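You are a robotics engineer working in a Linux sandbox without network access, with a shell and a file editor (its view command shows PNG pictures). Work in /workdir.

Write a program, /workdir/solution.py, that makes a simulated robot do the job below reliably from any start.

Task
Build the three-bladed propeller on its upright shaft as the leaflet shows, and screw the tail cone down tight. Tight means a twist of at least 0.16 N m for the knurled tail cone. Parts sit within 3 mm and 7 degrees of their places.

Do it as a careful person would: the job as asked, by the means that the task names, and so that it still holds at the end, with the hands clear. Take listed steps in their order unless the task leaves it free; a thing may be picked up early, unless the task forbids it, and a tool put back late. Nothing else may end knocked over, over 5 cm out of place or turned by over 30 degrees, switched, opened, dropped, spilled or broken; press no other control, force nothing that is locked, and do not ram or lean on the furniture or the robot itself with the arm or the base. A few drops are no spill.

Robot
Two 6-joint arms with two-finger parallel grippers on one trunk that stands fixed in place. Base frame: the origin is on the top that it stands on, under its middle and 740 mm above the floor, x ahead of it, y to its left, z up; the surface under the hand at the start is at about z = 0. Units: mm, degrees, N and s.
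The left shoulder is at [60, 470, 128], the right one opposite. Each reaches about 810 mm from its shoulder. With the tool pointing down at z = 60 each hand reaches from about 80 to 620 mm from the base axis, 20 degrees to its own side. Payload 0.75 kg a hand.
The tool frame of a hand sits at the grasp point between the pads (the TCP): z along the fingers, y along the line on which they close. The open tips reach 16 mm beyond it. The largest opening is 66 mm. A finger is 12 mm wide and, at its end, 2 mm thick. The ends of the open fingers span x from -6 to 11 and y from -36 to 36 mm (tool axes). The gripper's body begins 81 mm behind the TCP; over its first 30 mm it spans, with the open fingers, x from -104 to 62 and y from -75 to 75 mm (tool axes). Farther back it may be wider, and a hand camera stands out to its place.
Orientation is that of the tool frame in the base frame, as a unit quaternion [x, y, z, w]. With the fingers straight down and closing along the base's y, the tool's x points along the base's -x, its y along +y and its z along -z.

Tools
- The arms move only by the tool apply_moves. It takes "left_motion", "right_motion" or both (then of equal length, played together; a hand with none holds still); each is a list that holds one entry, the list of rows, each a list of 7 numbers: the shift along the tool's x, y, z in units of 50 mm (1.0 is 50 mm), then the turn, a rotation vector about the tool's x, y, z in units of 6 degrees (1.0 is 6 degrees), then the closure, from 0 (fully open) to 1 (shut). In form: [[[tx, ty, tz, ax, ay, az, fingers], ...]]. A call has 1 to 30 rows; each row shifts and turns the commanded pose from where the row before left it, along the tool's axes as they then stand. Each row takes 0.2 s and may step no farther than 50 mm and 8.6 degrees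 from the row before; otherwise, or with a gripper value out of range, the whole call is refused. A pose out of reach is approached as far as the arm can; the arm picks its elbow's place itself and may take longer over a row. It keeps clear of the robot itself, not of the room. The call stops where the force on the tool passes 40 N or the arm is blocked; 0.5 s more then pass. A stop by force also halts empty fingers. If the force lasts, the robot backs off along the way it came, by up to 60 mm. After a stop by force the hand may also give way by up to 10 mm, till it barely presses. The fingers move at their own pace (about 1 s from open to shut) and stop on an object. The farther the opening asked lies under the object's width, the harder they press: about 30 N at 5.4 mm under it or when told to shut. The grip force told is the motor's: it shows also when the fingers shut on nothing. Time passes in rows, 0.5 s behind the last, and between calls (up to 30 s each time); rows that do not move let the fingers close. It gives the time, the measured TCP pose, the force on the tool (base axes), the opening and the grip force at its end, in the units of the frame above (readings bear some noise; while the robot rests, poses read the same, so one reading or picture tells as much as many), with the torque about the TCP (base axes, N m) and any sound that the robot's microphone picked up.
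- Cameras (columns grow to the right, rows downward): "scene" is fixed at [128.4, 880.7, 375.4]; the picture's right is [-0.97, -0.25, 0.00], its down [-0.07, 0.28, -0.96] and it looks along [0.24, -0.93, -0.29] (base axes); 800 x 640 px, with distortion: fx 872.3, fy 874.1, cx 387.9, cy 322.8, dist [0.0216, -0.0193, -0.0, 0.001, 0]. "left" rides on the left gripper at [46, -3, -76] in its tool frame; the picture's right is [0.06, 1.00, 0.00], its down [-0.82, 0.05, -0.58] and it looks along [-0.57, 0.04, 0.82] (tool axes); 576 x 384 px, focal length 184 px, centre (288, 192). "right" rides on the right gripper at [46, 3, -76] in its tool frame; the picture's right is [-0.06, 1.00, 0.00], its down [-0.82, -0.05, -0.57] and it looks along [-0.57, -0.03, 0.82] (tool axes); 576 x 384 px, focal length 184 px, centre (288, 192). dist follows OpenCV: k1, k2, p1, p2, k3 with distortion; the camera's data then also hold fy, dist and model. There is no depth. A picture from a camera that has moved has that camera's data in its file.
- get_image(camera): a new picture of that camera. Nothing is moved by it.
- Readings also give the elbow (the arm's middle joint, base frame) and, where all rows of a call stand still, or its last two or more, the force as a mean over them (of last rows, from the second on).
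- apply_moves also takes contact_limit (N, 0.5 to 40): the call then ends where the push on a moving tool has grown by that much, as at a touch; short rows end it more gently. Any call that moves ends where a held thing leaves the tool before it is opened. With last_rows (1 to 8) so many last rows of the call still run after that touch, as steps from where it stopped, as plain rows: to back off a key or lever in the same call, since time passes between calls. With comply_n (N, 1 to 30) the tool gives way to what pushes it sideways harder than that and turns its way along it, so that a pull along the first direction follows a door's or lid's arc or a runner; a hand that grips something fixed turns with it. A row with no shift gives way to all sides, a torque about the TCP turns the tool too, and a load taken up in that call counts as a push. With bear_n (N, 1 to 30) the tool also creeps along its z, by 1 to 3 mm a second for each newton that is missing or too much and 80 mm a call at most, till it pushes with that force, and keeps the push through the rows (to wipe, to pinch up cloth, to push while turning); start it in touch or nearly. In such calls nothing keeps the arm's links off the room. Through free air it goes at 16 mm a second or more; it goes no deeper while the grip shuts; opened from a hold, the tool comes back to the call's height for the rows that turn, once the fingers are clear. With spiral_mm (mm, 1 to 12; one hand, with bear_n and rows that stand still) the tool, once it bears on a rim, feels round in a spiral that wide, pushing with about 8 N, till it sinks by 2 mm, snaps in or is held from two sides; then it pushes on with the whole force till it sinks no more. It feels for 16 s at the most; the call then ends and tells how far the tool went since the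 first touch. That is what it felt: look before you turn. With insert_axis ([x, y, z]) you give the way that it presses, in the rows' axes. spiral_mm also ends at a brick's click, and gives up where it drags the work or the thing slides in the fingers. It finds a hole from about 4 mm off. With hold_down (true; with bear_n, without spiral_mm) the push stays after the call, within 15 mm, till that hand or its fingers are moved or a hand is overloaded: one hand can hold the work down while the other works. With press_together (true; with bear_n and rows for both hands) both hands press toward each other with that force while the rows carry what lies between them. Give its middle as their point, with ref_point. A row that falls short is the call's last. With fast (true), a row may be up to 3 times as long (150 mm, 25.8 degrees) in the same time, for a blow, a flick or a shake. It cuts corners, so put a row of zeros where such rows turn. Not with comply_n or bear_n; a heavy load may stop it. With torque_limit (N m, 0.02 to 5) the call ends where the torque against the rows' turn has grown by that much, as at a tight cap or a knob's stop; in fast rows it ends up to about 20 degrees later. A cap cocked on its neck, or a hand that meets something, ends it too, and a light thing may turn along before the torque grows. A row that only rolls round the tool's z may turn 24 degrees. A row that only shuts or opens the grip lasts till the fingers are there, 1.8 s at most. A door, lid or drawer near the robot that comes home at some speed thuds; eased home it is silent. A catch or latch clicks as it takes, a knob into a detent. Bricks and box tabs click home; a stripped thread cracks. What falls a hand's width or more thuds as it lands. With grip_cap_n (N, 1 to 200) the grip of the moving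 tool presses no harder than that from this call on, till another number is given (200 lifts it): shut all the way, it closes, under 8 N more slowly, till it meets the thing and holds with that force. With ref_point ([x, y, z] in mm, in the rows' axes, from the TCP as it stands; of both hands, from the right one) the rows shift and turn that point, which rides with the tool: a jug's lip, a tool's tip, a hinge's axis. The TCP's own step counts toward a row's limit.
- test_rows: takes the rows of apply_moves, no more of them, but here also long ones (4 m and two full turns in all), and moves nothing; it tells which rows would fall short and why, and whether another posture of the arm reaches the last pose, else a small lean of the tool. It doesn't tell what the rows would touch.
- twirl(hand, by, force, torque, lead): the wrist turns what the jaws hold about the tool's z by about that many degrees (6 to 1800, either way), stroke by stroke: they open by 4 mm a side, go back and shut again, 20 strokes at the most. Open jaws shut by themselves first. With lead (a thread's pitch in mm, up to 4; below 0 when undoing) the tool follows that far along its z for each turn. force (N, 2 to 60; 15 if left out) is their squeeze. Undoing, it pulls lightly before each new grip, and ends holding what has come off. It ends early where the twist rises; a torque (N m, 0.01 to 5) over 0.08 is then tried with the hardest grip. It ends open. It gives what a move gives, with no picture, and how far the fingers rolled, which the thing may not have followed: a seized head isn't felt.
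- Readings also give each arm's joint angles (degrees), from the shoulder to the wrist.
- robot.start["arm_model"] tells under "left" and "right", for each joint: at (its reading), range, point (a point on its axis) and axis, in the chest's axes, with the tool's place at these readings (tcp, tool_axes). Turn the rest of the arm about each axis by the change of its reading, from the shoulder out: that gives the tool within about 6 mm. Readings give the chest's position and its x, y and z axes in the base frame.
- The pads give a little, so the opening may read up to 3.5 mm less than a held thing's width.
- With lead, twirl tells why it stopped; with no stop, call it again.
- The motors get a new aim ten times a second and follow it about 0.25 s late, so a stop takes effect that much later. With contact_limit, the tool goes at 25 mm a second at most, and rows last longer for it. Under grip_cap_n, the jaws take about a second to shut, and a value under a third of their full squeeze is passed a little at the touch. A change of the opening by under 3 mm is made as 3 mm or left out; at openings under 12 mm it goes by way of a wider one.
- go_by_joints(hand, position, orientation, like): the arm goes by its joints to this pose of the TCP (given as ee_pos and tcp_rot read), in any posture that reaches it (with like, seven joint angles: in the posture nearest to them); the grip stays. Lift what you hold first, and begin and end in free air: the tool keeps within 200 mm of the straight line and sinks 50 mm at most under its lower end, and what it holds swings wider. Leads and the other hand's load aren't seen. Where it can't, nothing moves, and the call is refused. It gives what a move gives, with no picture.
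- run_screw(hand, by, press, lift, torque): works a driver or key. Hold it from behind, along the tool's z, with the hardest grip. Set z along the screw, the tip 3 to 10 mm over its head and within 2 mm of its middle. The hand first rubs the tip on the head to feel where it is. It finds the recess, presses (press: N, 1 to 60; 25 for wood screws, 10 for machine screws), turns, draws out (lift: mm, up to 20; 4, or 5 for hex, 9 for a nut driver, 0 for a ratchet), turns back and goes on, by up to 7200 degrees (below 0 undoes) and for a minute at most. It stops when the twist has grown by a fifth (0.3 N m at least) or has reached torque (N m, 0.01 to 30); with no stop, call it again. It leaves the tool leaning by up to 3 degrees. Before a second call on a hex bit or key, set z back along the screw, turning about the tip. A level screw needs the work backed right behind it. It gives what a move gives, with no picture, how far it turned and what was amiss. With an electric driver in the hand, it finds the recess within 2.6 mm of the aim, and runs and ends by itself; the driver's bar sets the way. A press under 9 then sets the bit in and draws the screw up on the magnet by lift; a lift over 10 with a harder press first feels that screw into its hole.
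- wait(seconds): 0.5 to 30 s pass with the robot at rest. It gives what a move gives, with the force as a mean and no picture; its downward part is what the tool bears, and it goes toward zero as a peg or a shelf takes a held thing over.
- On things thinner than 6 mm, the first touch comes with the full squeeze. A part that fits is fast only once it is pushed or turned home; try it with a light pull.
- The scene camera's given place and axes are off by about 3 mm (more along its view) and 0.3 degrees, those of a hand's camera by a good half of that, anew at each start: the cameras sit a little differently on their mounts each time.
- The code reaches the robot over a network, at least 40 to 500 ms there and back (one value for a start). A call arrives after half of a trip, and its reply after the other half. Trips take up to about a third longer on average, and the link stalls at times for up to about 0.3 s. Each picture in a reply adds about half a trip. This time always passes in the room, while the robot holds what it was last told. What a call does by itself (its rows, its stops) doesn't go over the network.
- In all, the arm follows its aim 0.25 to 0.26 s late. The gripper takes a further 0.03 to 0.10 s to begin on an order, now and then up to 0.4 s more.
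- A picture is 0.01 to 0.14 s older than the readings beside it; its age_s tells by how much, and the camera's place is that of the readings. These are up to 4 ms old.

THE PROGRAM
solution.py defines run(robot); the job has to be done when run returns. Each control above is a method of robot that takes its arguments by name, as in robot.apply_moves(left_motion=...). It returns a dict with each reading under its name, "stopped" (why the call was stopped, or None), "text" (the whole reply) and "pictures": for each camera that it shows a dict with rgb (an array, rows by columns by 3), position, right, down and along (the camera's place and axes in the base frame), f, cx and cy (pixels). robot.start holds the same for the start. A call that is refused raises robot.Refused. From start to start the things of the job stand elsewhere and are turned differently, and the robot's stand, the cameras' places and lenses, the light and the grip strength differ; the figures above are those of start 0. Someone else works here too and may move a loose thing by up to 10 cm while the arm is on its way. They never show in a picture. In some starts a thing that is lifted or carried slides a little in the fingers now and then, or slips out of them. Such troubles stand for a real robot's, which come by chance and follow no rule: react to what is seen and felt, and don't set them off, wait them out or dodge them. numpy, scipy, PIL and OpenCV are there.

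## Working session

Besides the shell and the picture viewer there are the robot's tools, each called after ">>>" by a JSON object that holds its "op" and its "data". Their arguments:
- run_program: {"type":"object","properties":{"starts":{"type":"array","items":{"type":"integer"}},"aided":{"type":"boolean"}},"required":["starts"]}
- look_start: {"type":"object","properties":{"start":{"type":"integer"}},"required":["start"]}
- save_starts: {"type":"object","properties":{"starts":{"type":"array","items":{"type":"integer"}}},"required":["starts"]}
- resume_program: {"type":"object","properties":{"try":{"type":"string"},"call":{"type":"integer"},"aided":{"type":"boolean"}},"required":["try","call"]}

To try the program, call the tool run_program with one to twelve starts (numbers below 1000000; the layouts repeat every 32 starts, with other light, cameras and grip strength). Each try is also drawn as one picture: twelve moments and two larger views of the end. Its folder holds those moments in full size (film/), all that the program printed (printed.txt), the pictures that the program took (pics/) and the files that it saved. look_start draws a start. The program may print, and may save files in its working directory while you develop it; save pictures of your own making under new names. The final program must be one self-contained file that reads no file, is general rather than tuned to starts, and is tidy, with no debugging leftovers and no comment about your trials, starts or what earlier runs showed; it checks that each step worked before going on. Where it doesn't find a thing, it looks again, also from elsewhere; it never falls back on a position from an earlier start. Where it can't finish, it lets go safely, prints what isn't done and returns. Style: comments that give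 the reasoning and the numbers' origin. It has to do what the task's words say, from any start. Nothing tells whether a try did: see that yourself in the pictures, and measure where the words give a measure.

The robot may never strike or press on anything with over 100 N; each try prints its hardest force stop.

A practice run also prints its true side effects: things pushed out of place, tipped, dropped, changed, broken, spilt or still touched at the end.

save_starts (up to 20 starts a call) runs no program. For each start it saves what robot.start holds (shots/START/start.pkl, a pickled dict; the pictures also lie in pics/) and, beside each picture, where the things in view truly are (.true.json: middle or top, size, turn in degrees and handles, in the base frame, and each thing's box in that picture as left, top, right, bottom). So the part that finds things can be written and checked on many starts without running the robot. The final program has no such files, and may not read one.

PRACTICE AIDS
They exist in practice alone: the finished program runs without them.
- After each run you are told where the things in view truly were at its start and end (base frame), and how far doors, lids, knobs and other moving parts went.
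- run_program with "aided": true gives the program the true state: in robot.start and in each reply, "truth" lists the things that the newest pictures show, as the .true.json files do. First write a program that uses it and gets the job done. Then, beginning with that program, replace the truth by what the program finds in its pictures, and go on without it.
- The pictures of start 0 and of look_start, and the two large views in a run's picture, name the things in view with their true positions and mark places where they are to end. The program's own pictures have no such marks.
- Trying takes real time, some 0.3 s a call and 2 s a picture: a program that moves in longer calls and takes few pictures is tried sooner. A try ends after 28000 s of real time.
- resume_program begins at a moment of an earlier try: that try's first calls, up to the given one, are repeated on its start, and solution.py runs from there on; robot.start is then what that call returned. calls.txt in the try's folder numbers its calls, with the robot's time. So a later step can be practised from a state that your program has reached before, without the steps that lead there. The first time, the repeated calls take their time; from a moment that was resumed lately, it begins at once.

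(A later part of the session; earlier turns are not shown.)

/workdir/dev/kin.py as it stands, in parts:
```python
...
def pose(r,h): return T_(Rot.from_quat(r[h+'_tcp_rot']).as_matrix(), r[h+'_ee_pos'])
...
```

```bash
cd /workdir; cat $(ls -d runs/* | tail -1)/printed.txt
```

```text
still    [ 0.00  0.00  0.10] qc [  55.52   40.21   27.80    0.10  112.75   55.40] e [-0.02  0.39 -0.70 -0.00  0.45  0.00] tau [-0.19  1.98  2.46 -0.14  1.86  0.03] 
still    [ 0.00  0.00  0.40] qc [  55.52   40.21   27.80    0.10  112.75   55.40] e [-0.02  0.39 -0.80 -0.00  0.45  0.00] tau [ 0.35  1.51  2.16  0.06  1.82  0.03] 
dn75     [  0.10   0.65 -14.01] qc [ 55.52  33.86  53.83   0.09  93.06  55.37] e [-0.02  1.74 -0.23  0.01  0.24 -0.07] tau [ 0.15 -1.19 -5.84  0.03 -4.90  0.03] 
still    [ -0.00   0.15 -13.81] qc [ 55.52  33.86  53.83   0.09  93.06  55.37] e [-0.02  1.54  0.07  0.01  0.04 -0.07] tau [ 0.06 -0.84 -4.91 -0.03 -4.15  0.03] 
up20     [ -0.26  -0.35 -12.20] qc [ 55.52  34.38  49.10   0.10  97.27  55.38] e [-0.02  0.92  0.80  0.00 -0.47 -0.08] tau [-0.11  2.57  2.48 -0.11  0.86  0.00] 
still    [ 0.04 -0.15 -9.90] qc [ 55.52  34.38  49.10   0.10  97.27  55.38] e [-0.02  0.82  0.40  0.00 -0.17 -0.08] tau [ 0.57  2.17  2.00  0.18  0.58  0.02] 
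x5       [  3.04   0.06 -12.24] qc [ 55.98  33.54  50.55   0.10  96.67  55.84] e [-0.28  1.66 -0.55 -0.00  0.33 -0.34] tau [-0.72 -1.73 -5.62 -0.31 -4.53 -0.03] 
x5       [  2.24  -0.43 -13.18] qc [ 56.45  32.73  51.93   0.11  96.10  56.30] e [-0.25  1.57 -0.23  0.09  0.20 -0.30] tau [-0.51 -1.84 -5.88 -0.24 -4.61  0.00] 
x5       [  2.14   0.08 -12.92] qc [ 56.91  31.96  53.25   0.11  95.56  56.77] e [-0.21  1.74 -0.45  0.09  0.44 -0.27] tau [-0.37 -2.38 -6.42 -0.22 -4.77 -0.04] 
x5       [  2.84   0.69 -13.06] qc [ 57.39  31.21  54.51   0.12  95.04  57.24] e [-0.29  1.79 -0.61  0.08  0.36 -0.24] tau [-0.67 -1.35 -5.76 -0.31 -4.67 -0.08] 
x5       [  2.34   1.00 -12.80] qc [ 57.87  30.48  55.72   0.13  94.55  57.72] e [-0.17  1.82 -0.52  0.07  0.35 -0.22] tau [-0.20 -1.92 -5.91 -0.14 -4.40 -0.04] 
x-5      [ -1.36   0.79 -10.46] qc [ 57.39  31.21  54.51   0.12  95.04  57.24] e [ 0.11  0.99  0.39  0.08 -0.04  0.16] tau [-0.08  3.15  3.05 -0.03  0.93  0.01] 
x-5      [-2.06 -0.22 -6.02] qc [ 56.91  31.96  53.25   0.11  95.56  56.77] e [ 0.19  0.24  0.75  0.09 -0.26  0.23] tau [ 0.46  2.70  3.62  0.12  1.79  0.00] 
x-5      [-2.36 -0.73  3.52] qc [ 56.45  32.73  51.93   0.11  96.10  56.30] e [ 0.15 -0.63  0.37  0.09  0.10  0.20] tau [ 0.28  2.64  5.35  0.07  3.60  0.05] 
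x-5      [-3.36 -1.34  6.06] qc [ 55.98  33.54  50.55   0.10  96.67  55.84] e [ 0.22 -1.14  0.85  0.10 -0.17  0.26] tau [-0.38  2.55  5.68 -0.22  4.03  0.05] 
x-5      [-2.56 -0.95  5.70] qc [ 55.52  34.38  49.10   0.10  97.27  55.38] e [ 0.18 -0.98  0.50  0.10 -0.07  0.22] tau [ 1.03  2.06  5.47  0.38  4.21  0.03] 
y5       [-0.35 -2.85  6.35] qc [ 55.83  35.66  46.89   0.10  98.21  55.69] e [-0.13 -0.96  0.51  0.10  0.09 -0.09] tau [-0.36  2.34  5.53 -0.19  4.24 -0.01] 
y5       [-0.44 -3.35  6.70] qc [ 56.14  37.02  44.51   0.10  99.23  56.00] e [-0.24 -1.22  0.79  0.10 -0.03 -0.20] tau [-0.39  2.98  5.88 -0.21  4.35 -0.03] 
y5       [-0.53 -3.05  6.15] qc [  56.44   38.46   41.95    0.11  100.35   56.31] e [-0.14 -1.16  0.85  0.09 -0.15 -0.21] tau [-0.70  3.07  6.07 -0.34  4.68 -0.06] 
y5       [ 0.48 -2.55  5.80] qc [  56.74   40.03   39.14    0.11  101.59   56.61] e [-0.24 -0.83  0.36  0.09  0.01 -0.21] tau [-0.21  3.06  6.02 -0.12  4.90 -0.02] 
y5       [ 0.09 -2.95  4.85] qc [  57.04   41.76   36.00    0.12  103.00   56.90] e [-0.24 -1.26  1.30  0.08 -0.50 -0.20] tau [-0.25  3.36  6.02 -0.14  4.88 -0.03] 
y-5      [-0.72  1.35 -2.50] qc [  56.74   40.03   39.14    0.11  101.59   56.61] e [ 0.06  0.57 -0.64  0.09  0.41  0.09] tau [ 0.48 -2.08 -3.58  0.16 -2.76 -0.03] 
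y-5      [ -1.53   3.05 -14.55] qc [  56.44   38.46   41.95    0.11  100.35   56.31] e [ 0.26  1.94 -0.65  0.09  0.45  0.39] tau [ 0.32 -2.29 -6.07  0.09 -5.29  0.01] 
y-5      [ -1.04   2.85 -12.80] qc [ 56.14  37.02  44.51   0.10  99.23  56.00] e [ 0.26  2.08 -1.11  0.10  0.77  0.30] tau [-0.36 -1.90 -6.12 -0.18 -5.42  0.03] 
y-5      [ -0.65   2.05 -12.85] qc [ 55.83  35.66  46.89   0.10  98.21  55.69] e [ 0.17  1.74 -0.69  0.10  0.49  0.11] tau [ 0.00 -1.88 -6.13 -0.03 -5.22  0.03] 
y-5      [ -0.36   2.25 -13.10] qc [ 55.52  34.38  49.10   0.10  97.27  55.38] e [ 0.18  1.82 -0.60  0.10  0.43  0.22] tau [-0.08 -1.43 -5.74 -0.08 -4.92  0.01] 
z5       [  0.58   1.80 -12.20] qc [ 55.52  34.21  50.37   0.10  96.18  55.38] e [ 0.08  1.79 -0.77  0.10  0.52  0.12] tau [-0.29 -2.01 -5.86 -0.12 -4.64  0.05] 
z5       [  0.42   1.65 -14.01] qc [ 55.52  34.06  51.58   0.09  95.12  55.37] e [ 0.08  1.94 -0.68  0.11  0.48  0.13] tau [ 0.05 -1.29 -5.87 -0.01 -4.98  0.02] 
z5       [  0.26   1.50 -13.11] qc [ 55.52  33.95  52.73   0.09  94.08  55.37] e [ 0.08  1.85 -0.63  0.11  0.52  0.03] tau [ 0.28 -1.51 -5.98  0.06 -4.89  0.01] 
z5       [  0.50   1.45 -12.51] qc [ 55.52  33.86  53.83   0.09  93.06  55.37] e [-0.02  1.94 -0.83  0.11  0.64  0.03] tau [ 0.91 -1.87 -6.07  0.34 -4.73  0.05] 
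z5       [  0.04   0.80 -12.81] qc [ 55.53  33.80  54.89   0.09  92.06  55.37] e [-0.03  1.80 -0.69  0.11  0.54  0.03] tau [-0.06 -1.71 -6.07 -0.06 -4.78  0.02] 
z-5      [ -0.30  -0.05 -16.81] qc [ 55.52  33.86  53.83   0.09  93.06  55.37] e [-0.02  1.64  0.37  0.11 -0.06  0.03] tau [-0.33  3.45  2.26 -0.12  0.04  0.06] 
z-5      [ -0.24   0.00 -16.51] qc [ 55.52  33.95  52.73   0.09  94.08  55.37] e [-0.02  1.55  0.47  0.11 -0.18  0.03] tau [-0.06  3.35  2.40 -0.00  0.26  0.03] 
z-5      [ -0.38  -0.05 -15.01] qc [ 55.52  34.06  51.58   0.09  95.12  55.37] e [-0.02  1.44  0.42  0.11 -0.12  0.03] tau [ 0.07  3.53  2.37  0.02  0.13  0.03] 
z-5      [ -0.12   0.20 -12.70] qc [ 55.52  34.21  50.37   0.10  96.18  55.38] e [-0.02  1.19  0.33  0.10 -0.08  0.02] tau [-0.28  3.41  2.94 -0.12  0.78 -0.02] 
z-5      [ -0.36  -0.25 -11.30] qc [ 55.52  34.38  49.10   0.10  97.27  55.38] e [-0.02  1.02  0.50  0.10  0.03  0.02] tau [-0.15  3.62  2.85 -0.11  0.59  0.02] 
a1       [ 0.84 -1.15 -3.40] qc [55.74 35.26 47.58 -0.47 98.74 55.51] e [-0.24  0.04  0.52  0.27 -0.24 -0.11] tau [-0.71  3.13  4.22 -0.21  2.33 -0.01] 
a1       [-0.76 -1.75  2.40] qc [ 55.96  36.18  46.00  -1.04 100.23  55.63] e [ 0.04 -0.88  1.00 -0.06 -0.43  0.07] tau [-0.40  3.18  5.35 -0.01  3.52 -0.01] 
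a1       [-0.16 -2.15  6.10] qc [ 56.17  37.13  44.37  -1.61 101.75  55.72] e [-0.17 -1.03  0.63  0.31 -0.25 -0.02] tau [-0.33  2.81  5.96 -0.01  4.52 -0.05] 
a1       [-0.56 -2.05  5.20] qc [ 56.38  38.11  42.66  -2.17 103.30  55.78] e [-0.18 -1.21  1.14  0.27 -0.60 -0.08] tau [-0.01  2.47  5.47  0.14  4.28 -0.00] 
a-1      [ 0.14 -1.05  5.10] qc [ 56.17  37.13  44.37  -1.61 101.75  55.72] e [ 0.03 -0.23 -0.67 -0.29  0.75 -0.02] tau [-0.07 -0.90 -0.27 -0.12  0.43  0.00] 
a-1      [-0.56  1.15 -4.80] qc [ 55.96  36.18  46.00  -1.04 100.23  55.63] e [ 0.14  0.82 -0.40 -0.16  0.27  0.07] tau [-0.12 -2.04 -4.55 -0.14 -3.48  0.01] 
a-1      [ -0.66   1.75 -12.30] qc [55.74 35.26 47.58 -0.47 98.74 55.51] e [ 0.16  1.74 -0.58  0.07  0.46 -0.01] tau [ 0.44 -1.77 -5.82  0.10 -4.89  0.05] 
a-1      [ -1.06   1.85 -12.80] qc [ 55.52  34.38  49.10   0.10  97.27  55.38] e [ 0.18  1.52 -0.20  0.00  0.33  0.12] tau [ 0.24 -2.16 -6.18  0.04 -4.93  0.00] 
b1       [ -1.56   0.45 -12.30] qc [ 55.21  34.99  48.06   0.92  98.28  55.18] e [ 0.19  0.81  0.94 -0.22 -0.48  0.12] tau [-0.10  2.77  2.16 -0.13  0.38  0.06] 
b1       [-1.56 -0.85 -4.70] qc [ 54.89  35.61  47.00   1.74  99.30  55.00] e [ 0.11  0.19  0.70 -0.14 -0.10  0.10] tau [ 0.10  2.70  3.72 -0.08  2.08  0.01] 
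b1       [-0.76 -0.95  1.50] qc [  54.58   36.25   45.91    2.56  100.34   54.84] e [ 0.02 -0.45  0.59  0.04 -0.24  0.06] tau [ 0.13  2.84  5.07 -0.09  3.47  0.05] 
b1       [-2.26 -1.45  6.20] qc [  54.27   36.91   44.79    3.39  101.38   54.71] e [ 0.13 -1.11  0.81 -0.09 -0.18  0.19] tau [ 0.57  2.47  5.62 -0.00  4.34  0.03] 
b-1      [ 0.24 -0.95  3.90] qc [  54.58   36.25   45.91    2.56  100.34   54.84] e [-0.18 -0.35 -0.11  0.24  0.26  0.06] tau [ 0.17 -2.21 -3.18  0.20 -1.88 -0.03] 
b-1      [ 1.04 -0.85 -3.60] qc [ 54.89  35.61  47.00   1.74  99.30  55.00] e [-0.29  0.29  0.20  0.26 -0.10 -0.10] tau [-0.34 -1.65 -4.07 -0.02 -3.11 -0.06] 
b-1      [ 1.94 -0.15 -8.00] qc [ 55.21  34.99  48.06   0.92  98.28  55.18] e [-0.31  0.91 -0.06  0.38  0.02 -0.18] tau [-0.29 -2.23 -5.29  0.03 -3.99 -0.04] 
b-1      [  1.34  -0.25 -13.20] qc [ 55.52  34.38  49.10   0.10  97.27  55.38] e [-0.22  1.32  0.20  0.10  0.03 -0.08] tau [-0.68 -2.20 -6.21 -0.17 -4.90 -0.02] 
c1       [  1.04  -0.15 -13.00] qc [ 55.52  34.38  49.10   0.10  97.27  56.38] e [-0.12  1.32  0.30  0.20 -0.07 -0.28] tau [ 0.09  0.69 -1.80 -0.03 -2.32  0.00] 
c1       [  0.64  -0.95 -12.40] qc [ 55.52  34.38  49.11   0.10  97.27  57.38] e [-0.12  1.12  0.49  0.10 -0.17 -0.18] tau [ 0.04  2.72  2.21  0.11  0.46 -0.01] 
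c1       [  0.84  -0.15 -11.20] qc [ 55.52  34.38  49.11   0.10  97.27  58.38] e [-0.12  1.12  0.29  0.10 -0.17 -0.18] tau [ 0.06  0.38 -2.64  0.09 -2.78 -0.04] 
c1       [ 0.74 -0.05 -7.20] qc [ 55.52  34.38  49.11   0.10  97.27  59.38] e [-0.12  1.02 -0.41  0.10  0.43 -0.28] tau [-0.41  3.03  3.37 -0.08  1.48 -0.03] 
c-1      [ 0.74  0.35 -7.10] qc [ 55.52  34.38  49.11   0.10  97.27  58.38] e [-0.02  1.02 -0.41  0.00  0.33  0.22] tau [-0.19 -1.76 -4.37  0.03 -3.30  0.03] 
c-1      [ 0.44  0.45 -7.00] qc [ 55.52  34.38  49.11   0.10  97.27  57.38] e [-0.02  1.02 -0.41  0.00  0.33  0.42] tau [ 0.06  0.42 -1.01 -0.03 -1.41  0.03] 
c-1      [ 0.84  0.65 -8.50] qc [ 55.52  34.38  49.10   0.10  97.27  56.38] e [-0.02  1.02 -0.10  0.00  0.03  0.42] tau [-0.30  0.90 -0.44 -0.16 -1.14  0.03] 
c-1      [ 0.74  0.45 -8.30] qc [ 55.52  34.38  49.10   0.10  97.27  55.38] e [-0.02  1.02 -0.10  0.00  0.13  0.52] tau [-0.10 -1.29 -4.07  0.00 -3.34 -0.00] 
```

```bash
cd /workdir; python3 - <<'E'
import pickle,numpy as np,sys
sys.path.insert(0,'dev')
from kin import *
np.set_printoptions(precision=2,suppress=True,linewidth=200)
X=[]
for s in range(32):
    d=pickle.load(open(f'shots/{s}/start.pkl','rb'))
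    for h in ('left','right'):
        m=d['arm_model'][h];p=np.array(m['point']);a=np.array(m['at'])
        u=p[3]-p[1];f=p[5]-p[3];t=np.array(m['tcp'])-p[5]
        T=pose(d,h);c=d['pictures'][h]
        cp=T[:3,:3].T@(c['position']-T[:3,3]); al=T[:3,:3].T@c['along']; ri=T[:3,:3].T@c['right']
        X.append([np.linalg.norm(u),np.linalg.norm(f),np.linalg.norm(t),np.degrees(np.arctan2(np.hypot(*u[:2])*np.sign(u[:2]@f[:2]),u[2]))-a[1],np.degrees(np.arctan2(np.hypot(*f[:2]),f[2]))-a[1]-a[3],*(np.array(m['tcp'])+[0,0,128]-T[:3,3]),*cp,*al,*ri,c['f'],c['cx'],c['cy']])
        if s<3: print(h,np.array(X[-1]),[k for k in c])
X=np.array(X);np.set_printoptions(precision=4)
for k in (0,1): print(X[k::2].mean(0),'\n',X[k::2].std(0))
E
```

```text
left [305.85 300.03 199.71  11.22  -0.01  -0.1    0.     0.1   46.11  -2.75 -75.45  -0.58   0.03   0.82   0.06   1.     0.   183.8  288.   192.  ] ['position', 'right', 'down', 'along', 'f', 'cx', 'cy', 'age_s', 'rgb']
right [305.88 300.   199.72  11.23  -0.     0.     0.2    0.2   46.21   2.52 -76.96  -0.57  -0.04   0.82  -0.06   1.     0.   183.8  288.   192.  ] ['position', 'right', 'down', 'along', 'f', 'cx', 'cy', 'age_s', 'rgb']
left [305.86 300.1  199.81  11.22  -0.02   0.4   -0.2    0.1   45.51  -2.36 -75.55  -0.57   0.03   0.82   0.06   1.     0.   183.8  288.   192.  ] ['position', 'right', 'down', 'along', 'f', 'cx', 'cy', 'age_s', 'rgb']
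right [305.84 300.06 199.72  11.22  -0.     0.1   -0.3    0.    45.96   1.92 -76.75  -0.57  -0.04   0.82  -0.06   1.     0.   183.8  288.   192.  ] ['position', 'right', 'down', 'along', 'f', 'cx', 'cy', 'age_s', 'rgb']
left [305.87 299.97 199.71  11.22  -0.     0.2   -0.3   -0.1   46.9   -3.4  -75.26  -0.57   0.03   0.82   0.06   1.    -0.   183.8  288.   192.  ] ['position', 'right', 'down', 'along', 'f', 'cx', 'cy', 'age_s', 'rgb']
right [305.82 300.04 199.72  11.22   0.    -0.1   -0.4    0.    47.11   3.37 -76.87  -0.58  -0.04   0.82  -0.06   1.     0.   183.8  288.   192.  ] ['position', 'right', 'down', 'along', 'f', 'cx', 'cy', 'age_s', 'rgb']
[305.8832 299.9987 199.7499  11.224   -0.0024   0.0469  -0.075    0.0125  46.353   -2.7829 -75.3566  -0.5738   0.0343   0.8183   0.0597   0.9982  -0.     183.8    288.     192.    ] 
 [0.0271 0.0357 0.0484 0.0064 0.0097 0.1224 0.1275 0.0857 0.6016 0.5478 0.1769 0.0011 0.001  0.0008 0.0008 0.0001 0.0014 0.     0.     0.    ]
[305.8876 300.0042 199.7382  11.2247   0.0022  -0.0156  -0.0844   0.0156  46.4113   2.7764 -76.9709  -0.574   -0.0351   0.8181  -0.06     0.9982   0.0007 183.8    288.     192.    ] 
 [0.0309 0.0369 0.0413 0.0056 0.0092 0.087  0.1563 0.1034 0.5834 0.4976 0.2018 0.0012 0.0008 0.0008 0.001  0.0001 0.001  0.     0.     0.    ]
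```

```bash
cd /workdir; cat > dev/kin.py <<'E'
import numpy as np, pickle
from scipy.spatial.transform import Rotation as Rot
np.set_printoptions(precision=2,suppress=True,linewidth=200,floatmode='fixed',sign=' ')
D=np.pi/180
def rv(v): return Rot.from_rotvec(v).as_matrix()
def lg(R): return Rot.from_matrix(R).as_rotvec()
def Rx(a): return rv([a,0,0])
def Ry(a): return rv([0,a,0])
def Rz(a): return rv([0,0,a])
def T_(R,p):
    T=np.eye(4);T[:3,:3]=R;T[:3,3]=p;return T
def inv(T): return T_(T[:3,:3].T,-T[:3,:3].T@T[:3,3])
def pose(r,h): return T_(Rot.from_quat(r[h+'_tcp_rot']).as_matrix(), r[h+'_ee_pos'])
def campose(p): return T_(Rot.from_matrix(np.array([p['right'],p['down'],p['along']]).T).as_matrix(),p['position'])
SH={'left':np.array([60,470,128.]),'right':np.array([60,-470,128.])}
L1,L2,L3,OFF=305.88,300.,199.75,11.224*D
DOWN=np.diag([-1.,1,-1])
def fk(h,a):
    u=a[1]+OFF;f=a[1]+a[2]
    R=Rz(a[0])@Ry(f)@Rz(a[3])@Ry(a[4])@Rz(a[5])
    w=SH[h]+Rz(a[0])@[L1*np.sin(u)+L2*np.sin(f),0,L1*np.cos(u)+L2*np.cos(f)]
    return T_(R,w+L3*R[:,2])
def ik(h,T):
    w=T[:3,3]-L3*T[:3,2]-SH[h];a0=np.arctan2(w[1],w[0]);r=np.hypot(w[0],w[1]);d=np.hypot(r,w[2])
    c=(d*d-L1*L1-L2*L2)/(2*L1*L2)
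    if abs(c)>1: return None
    b=np.arccos(c);u=np.arctan2(r,w[2])-np.arctan2(L2*np.sin(b),L1+L2*np.cos(b));f=u+b
    M=(Rz(a0)@Ry(f)).T@T[:3,:3]
    return np.array([a0,u-OFF,f-u+OFF,np.arctan2(M[1,2],M[0,2]),np.arccos(np.clip(M[2,2],-1,1)),np.arctan2(M[2,1],-M[2,0])])
def tool(p,yaw=0,pitch=0,roll=0): return T_(Rz(yaw*D)@DOWN@Ry(pitch*D)@Rx(roll*D),p)
class Arm:
    def __init__(s,robot,h,log):
        s.robot=robot;s.h=h;s.C=pose(robot.start,h);s.g=0;s.r=robot.start;s.log=log
    def rows(s,Ts,g=None,step=35,ang=7):
        rows=[];C=s.C
        if g is not None: s.g=g
        for T in Ts:
            dp=T[:3,3]-C[:3,3];dr=lg(C[:3,:3].T@T[:3,:3]);n=max(1,int(np.ceil(max(np.linalg.norm(dp)/step,np.linalg.norm(dr)/D/ang))))
            C0=C
            for i in range(1,n+1):
                N=T_(C0[:3,:3]@rv(dr*i/n),C0[:3,3]+dp*i/n);X=inv(C)@N
                rows.append([*map(float,X[:3,3]/50),*map(float,lg(X[:3,:3])/D/6),float(s.g)]);C=N
        s.C=C
        return rows
    def go(s,*Ts,g=None,step=35,ang=7,**kw):
        rows=s.rows(Ts,g,step,ang)
        for i in range(0,len(rows),30):
            s.r=s.robot.apply_moves(**{s.h+'_motion':[rows[i:i+30]]},**kw)
            if s.r['stopped']: print('STOPPED',s.r['stopped'])
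        return s.r
    @property
    def M(s): return pose(s.r,s.h)
    def snap(s,tag='',cam=None):
        r=s.robot.get_image(camera=cam or s.h);p=r['pictures'][cam or s.h]
        s.log.append(dict(tag=tag,h=s.h,cam=cam or s.h,pic=p,M=s.M,C=s.C.copy(),r={k:v for k,v in s.r.items() if k!='pictures'},truth=r.get('truth')))
        return p
E
cat > solution.py <<'E'
import sys
sys.path.insert(0,'/workdir/dev')
from kin import *
def run(robot):
    log=[];L=Arm(robot,'left',log);R=Arm(robot,'right',log)
    R.go(tool([330,-330,230]))
    def views(A,P,nm,vs):
        for yaw,pitch,d in vs:
            T=tool(P,yaw,pitch)@T_(np.eye(3),[12,0,-d])
            U=T.copy();U[2,3]=170
            V=A.C.copy();V[2,3]=170
            if ik(A.h,T) is None or ik(A.h,U) is None: print('skip',nm,yaw,pitch);continue
            A.go(V,U,T);A.snap(f'{nm} {yaw} {pitch}')
    views(L,[229,179,40],'bearing',[(0,0,35),(0,25,40),(-90,-20,35)])
    views(L,[270,280,24],'washer',[(0,0,35),(0,25,40),(-90,-25,35)])
    views(L,[360,290,32],'toothed',[(0,0,35),(0,25,40),(-90,-30,35),(-150,-30,35)])
    views(L,[460,302,40],'cone',[(-90,0,35),(-140,-25,40),(-50,-25,35),(-180,10,35)])
    views(L,[429,113,34],'dowel',[(-90,0,35),(-120,20,40),(-50,-25,35),(-180,15,35)])
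    views(L,[320,75,115],'shaft',[(0,0,35),(-60,-35,30),(-120,-35,30)])
    L.go(tool([330,200,230],-60),tool([330,330,230]))
    views(R,[345,-100,30],'vane',[(0,0,35),(0,25,40),(90,-30,35),(-60,-20,35),(150,-25,35)])
    views(R,[163,-8,20],'vane2',[(0,0,35),(0,25,40),(90,-30,35),(150,-20,35)])
    views(R,[463,-75,30],'vane3',[(90,-10,35),(130,-30,35)])
    pickle.dump(log,open('log.pkl','wb'))
E
cat > dev/sheet.py <<'E'
import sys,pickle,cv2,numpy as np
def sheet(ims,cols,out):
    h=max(i.shape[0] for i in ims);w=max(i.shape[1] for i in ims);rows=-(-len(ims)//cols)
    M=np.zeros((rows*h,cols*w,3),np.uint8)
    for k,i in enumerate(ims): M[k//cols*h:k//cols*h+i.shape[0],k%cols*w:k%cols*w+i.shape[1]]=i
    cv2.imwrite(out,M[...,::-1])
def lab(im,t):
    im=np.ascontiguousarray(im).copy();cv2.putText(im,t,(3,14),0,.5,(0,0,0),3);cv2.putText(im,t,(3,14),0,.5,(255,255,0),1);return im
E
```

```text
(no output)
```

>>> {"op": "run_program", "data": {"starts": [0]}}

```text
start 0: the program ran to its end; ended at 124 s after 64 calls; force stops 0; side effects: none; picture: runs/005_start0/film.png
truly, at the start (base frame, mm): flanged stern bearing middle [229.0, 179.0, 26.0], turned 163.0 degrees; red thrust washer middle [270.0, 280.0, 22.0], turned -90.0 degrees; dowelled hub half middle [429.0, 113.0, 23.0], turned 1.0 degrees; propeller vane middle [163.0, -8.0, 6.0], turned -92.0 degrees; propeller vane middle [345.0, -100.0, 18.0], turned -172.0 degrees; propeller vane middle [463.0, -75.0, 17.0], turned 67.0 degrees; toothed hub half middle [360.0, 290.0, 22.0], turned -90.0 degrees; knurled tail cone middle [460.0, 302.0, 26.0], turned 39.0 degrees; blue shaft block middle [320.0, 75.0, 64.0], turned -90.0 degrees; propeller board middle [345.0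, 75.0, 18.0], turned -90.0 degrees; propeller leaflet middle [620.0, 134.0, 133.0], turned -92.0 degrees; yellow duster middle [329.0, 556.0, 13.0], its own corners [[216.0, 480.0, 1.0], [433.0, 486.0, 1.0], [429.0, 641.0, 1.0], [228.0, 640.0, 1.0]], 40% lying open
truly, at the end (base frame, mm): flanged stern bearing middle [229.0, 179.0, 26.0], turned 163.0 degrees; red thrust washer middle [270.0, 280.0, 22.0], turned -90.0 degrees; dowelled hub half middle [429.0, 113.0, 23.0], turned 1.0 degrees; propeller vane middle [163.0, -8.0, 6.0], turned -92.0 degrees; propeller vane middle [345.0, -100.0, 18.0], turned -172.0 degrees; propeller vane middle [463.0, -75.0, 17.0], turned 67.0 degrees; toothed hub half middle [360.0, 290.0, 22.0], turned -90.0 degrees; knurled tail cone middle [460.0, 302.0, 26.0], turned 39.0 degrees; blue shaft block middle [320.0, 75.0, 64.0], turned -90.0 degrees; propeller board middle [345.0, 75.0, 18.0], turned -90.0 degrees; propeller leaflet middle [620.0, 134.0, 133.0], turned -92.0 degrees
skip vane3 130 -30
```

```bash
cd /workdir; python3 - <<'E'
import sys;sys.path.insert(0,'dev')
from sheet import *
L=pickle.load(open('runs/005_start0/log.pkl','rb'))
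ims=[lab(cv2.resize(l['pic']['rgb'][20:220,188:388],None,fx=2,fy=2,interpolation=cv2.INTER_CUBIC),f"{i} {l['tag']}") for i,l in enumerate(L)]
sheet(ims[:20],5,'/tmp/a.png');sheet(ims[20:],5,'/tmp/b.png')
E
```

```text
(no output)
```

View /tmp/a.png

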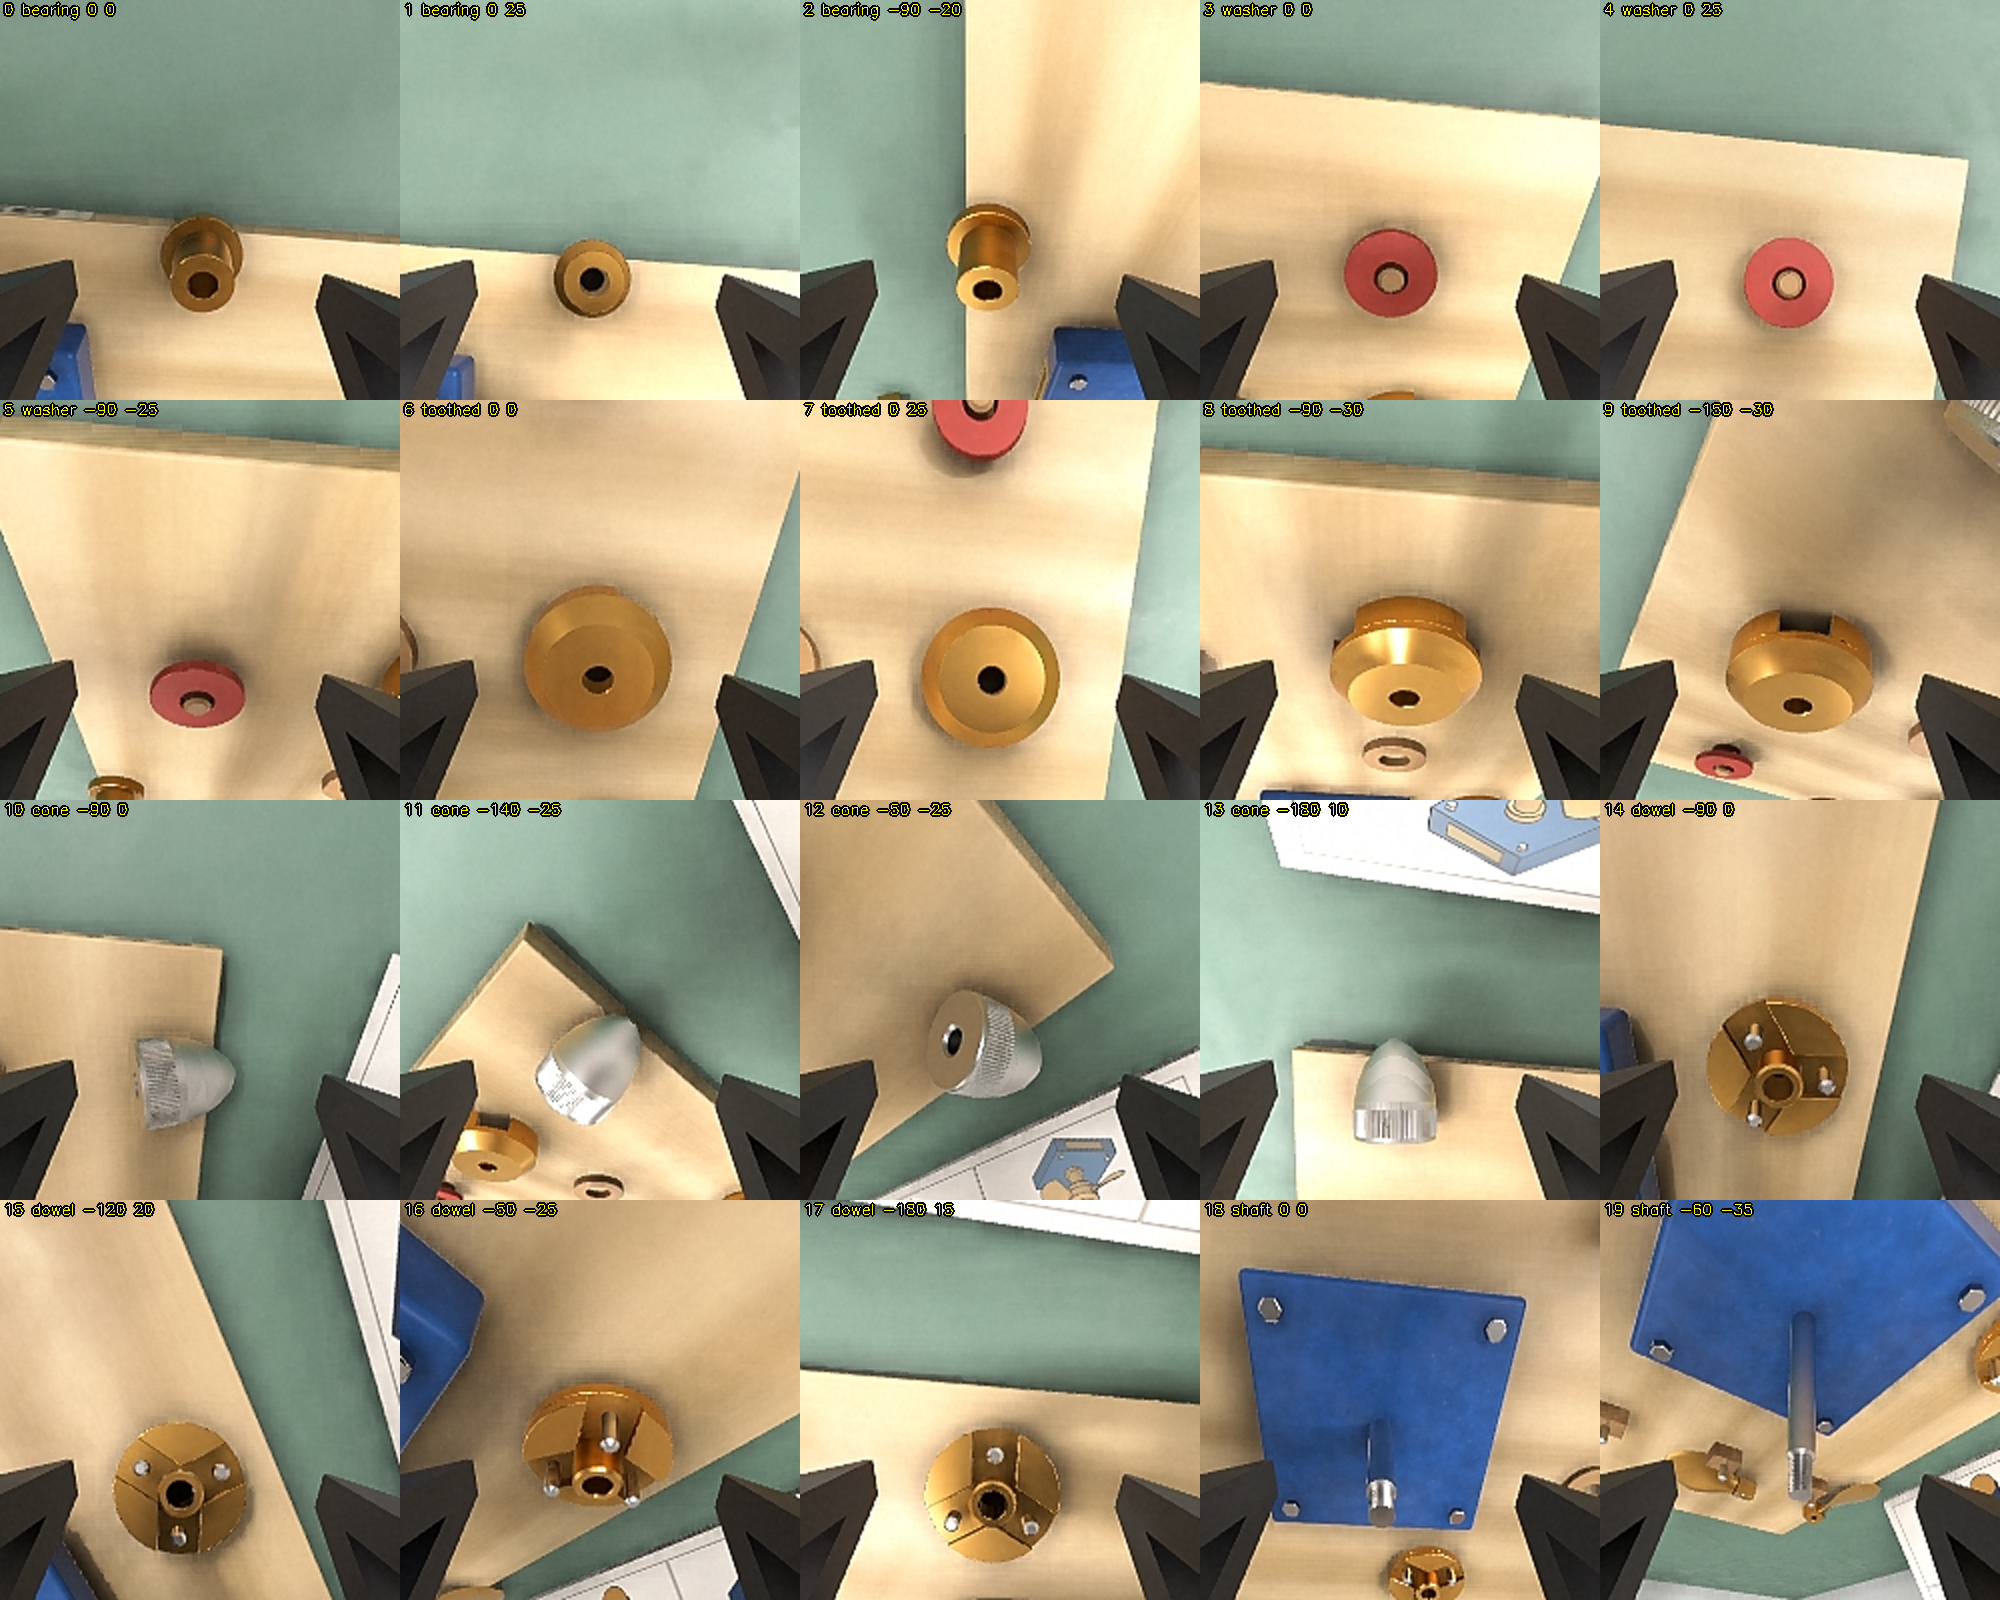

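View /tmp/b.png

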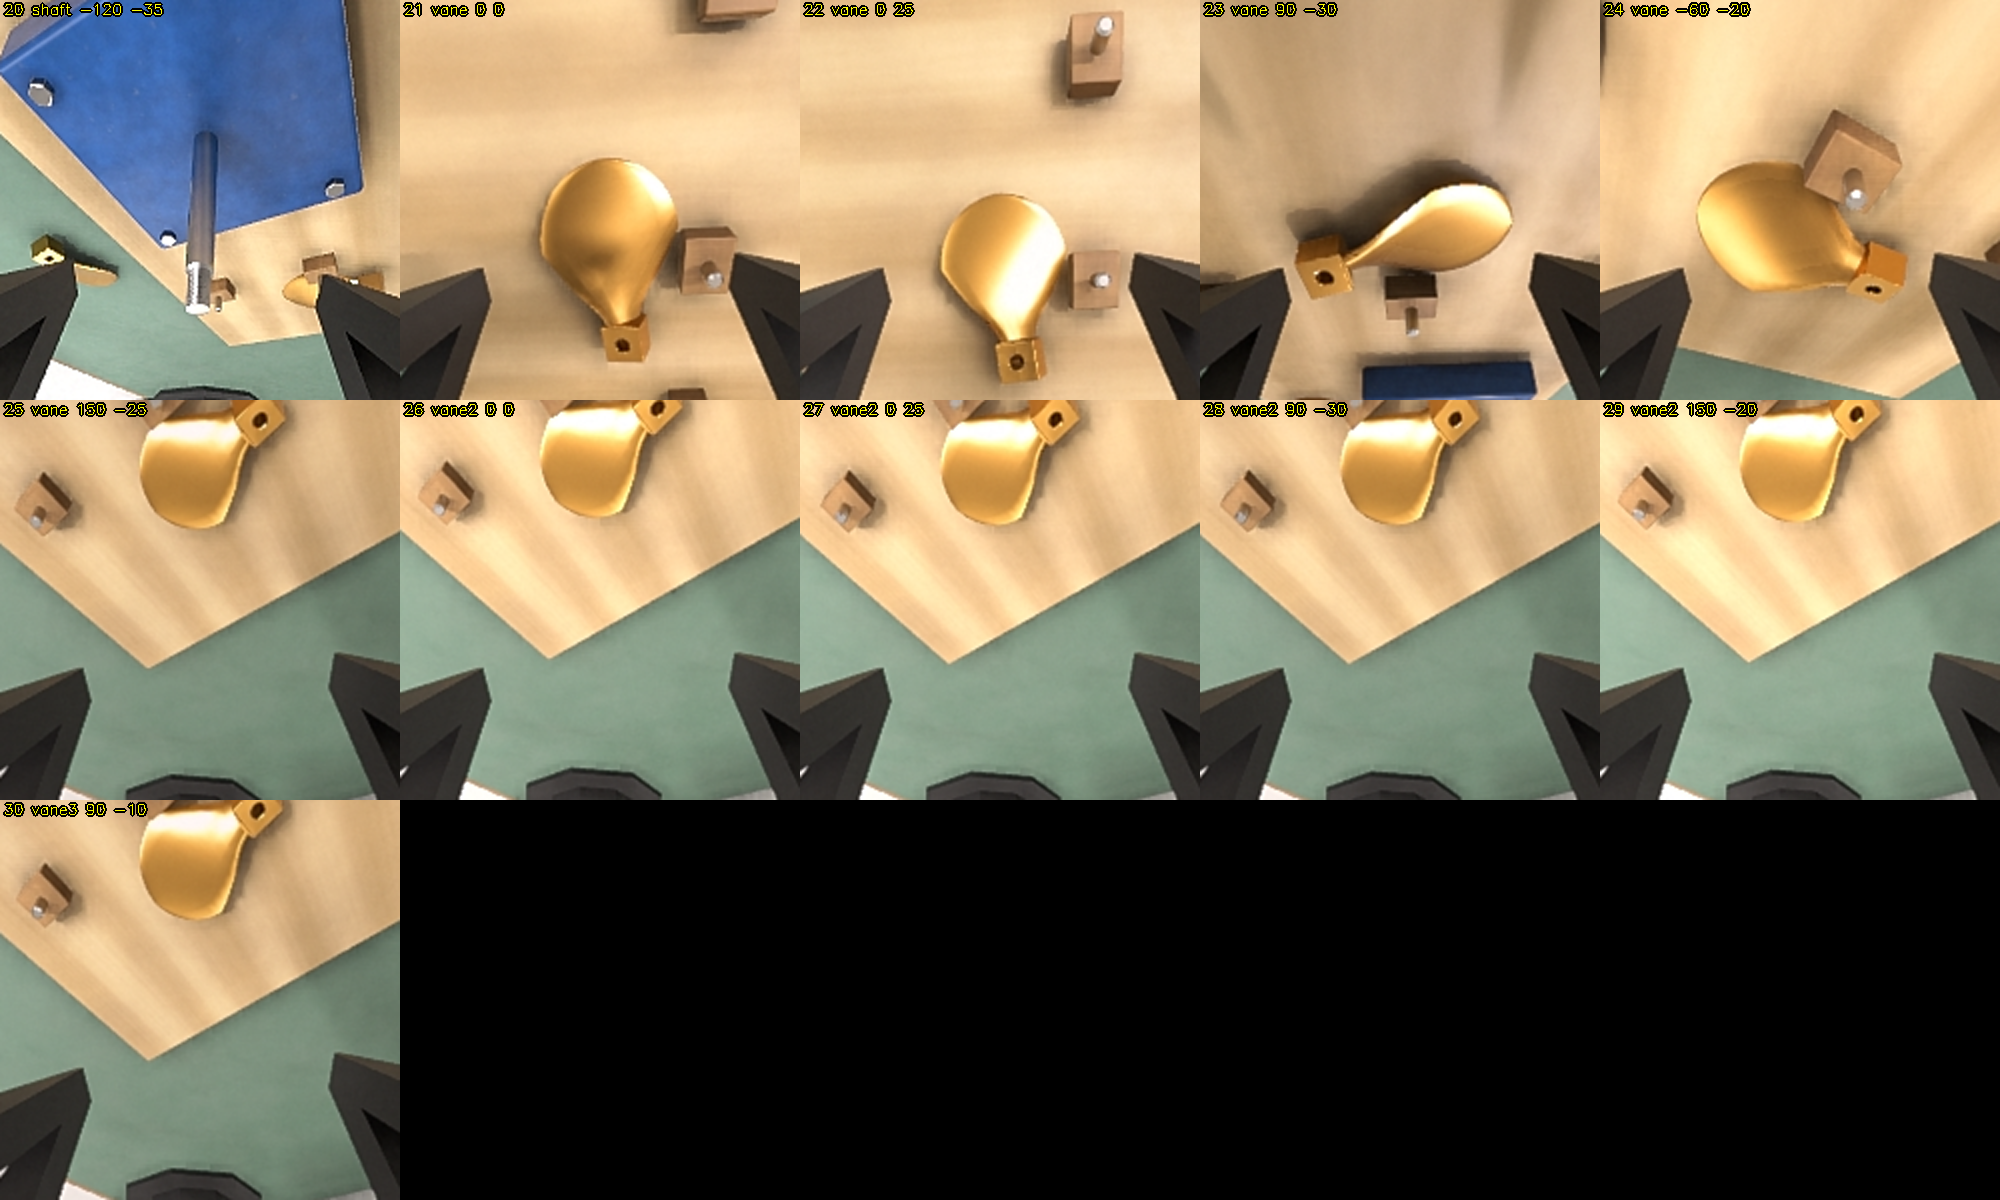

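```bash
cd /workdir
python3 - <<'E'
import sys;sys.path.insert(0,'dev')
from sheet import *
L=pickle.load(open('runs/005_start0/log.pkl','rb'))
def c(i,x,y,r=45): return cv2.resize(L[i]['pic']['rgb'][y-r:y+r,x-r:x+r],None,fx=7,fy=7,interpolation=cv2.INTER_CUBIC)
sheet([c(16,287,143),c(15,278,164),c(9,288,156),c(23,262,145),c(20,288,140),c(12,279,142)],3,'/tmp/a.png')
E
```

```text
(no output)
```

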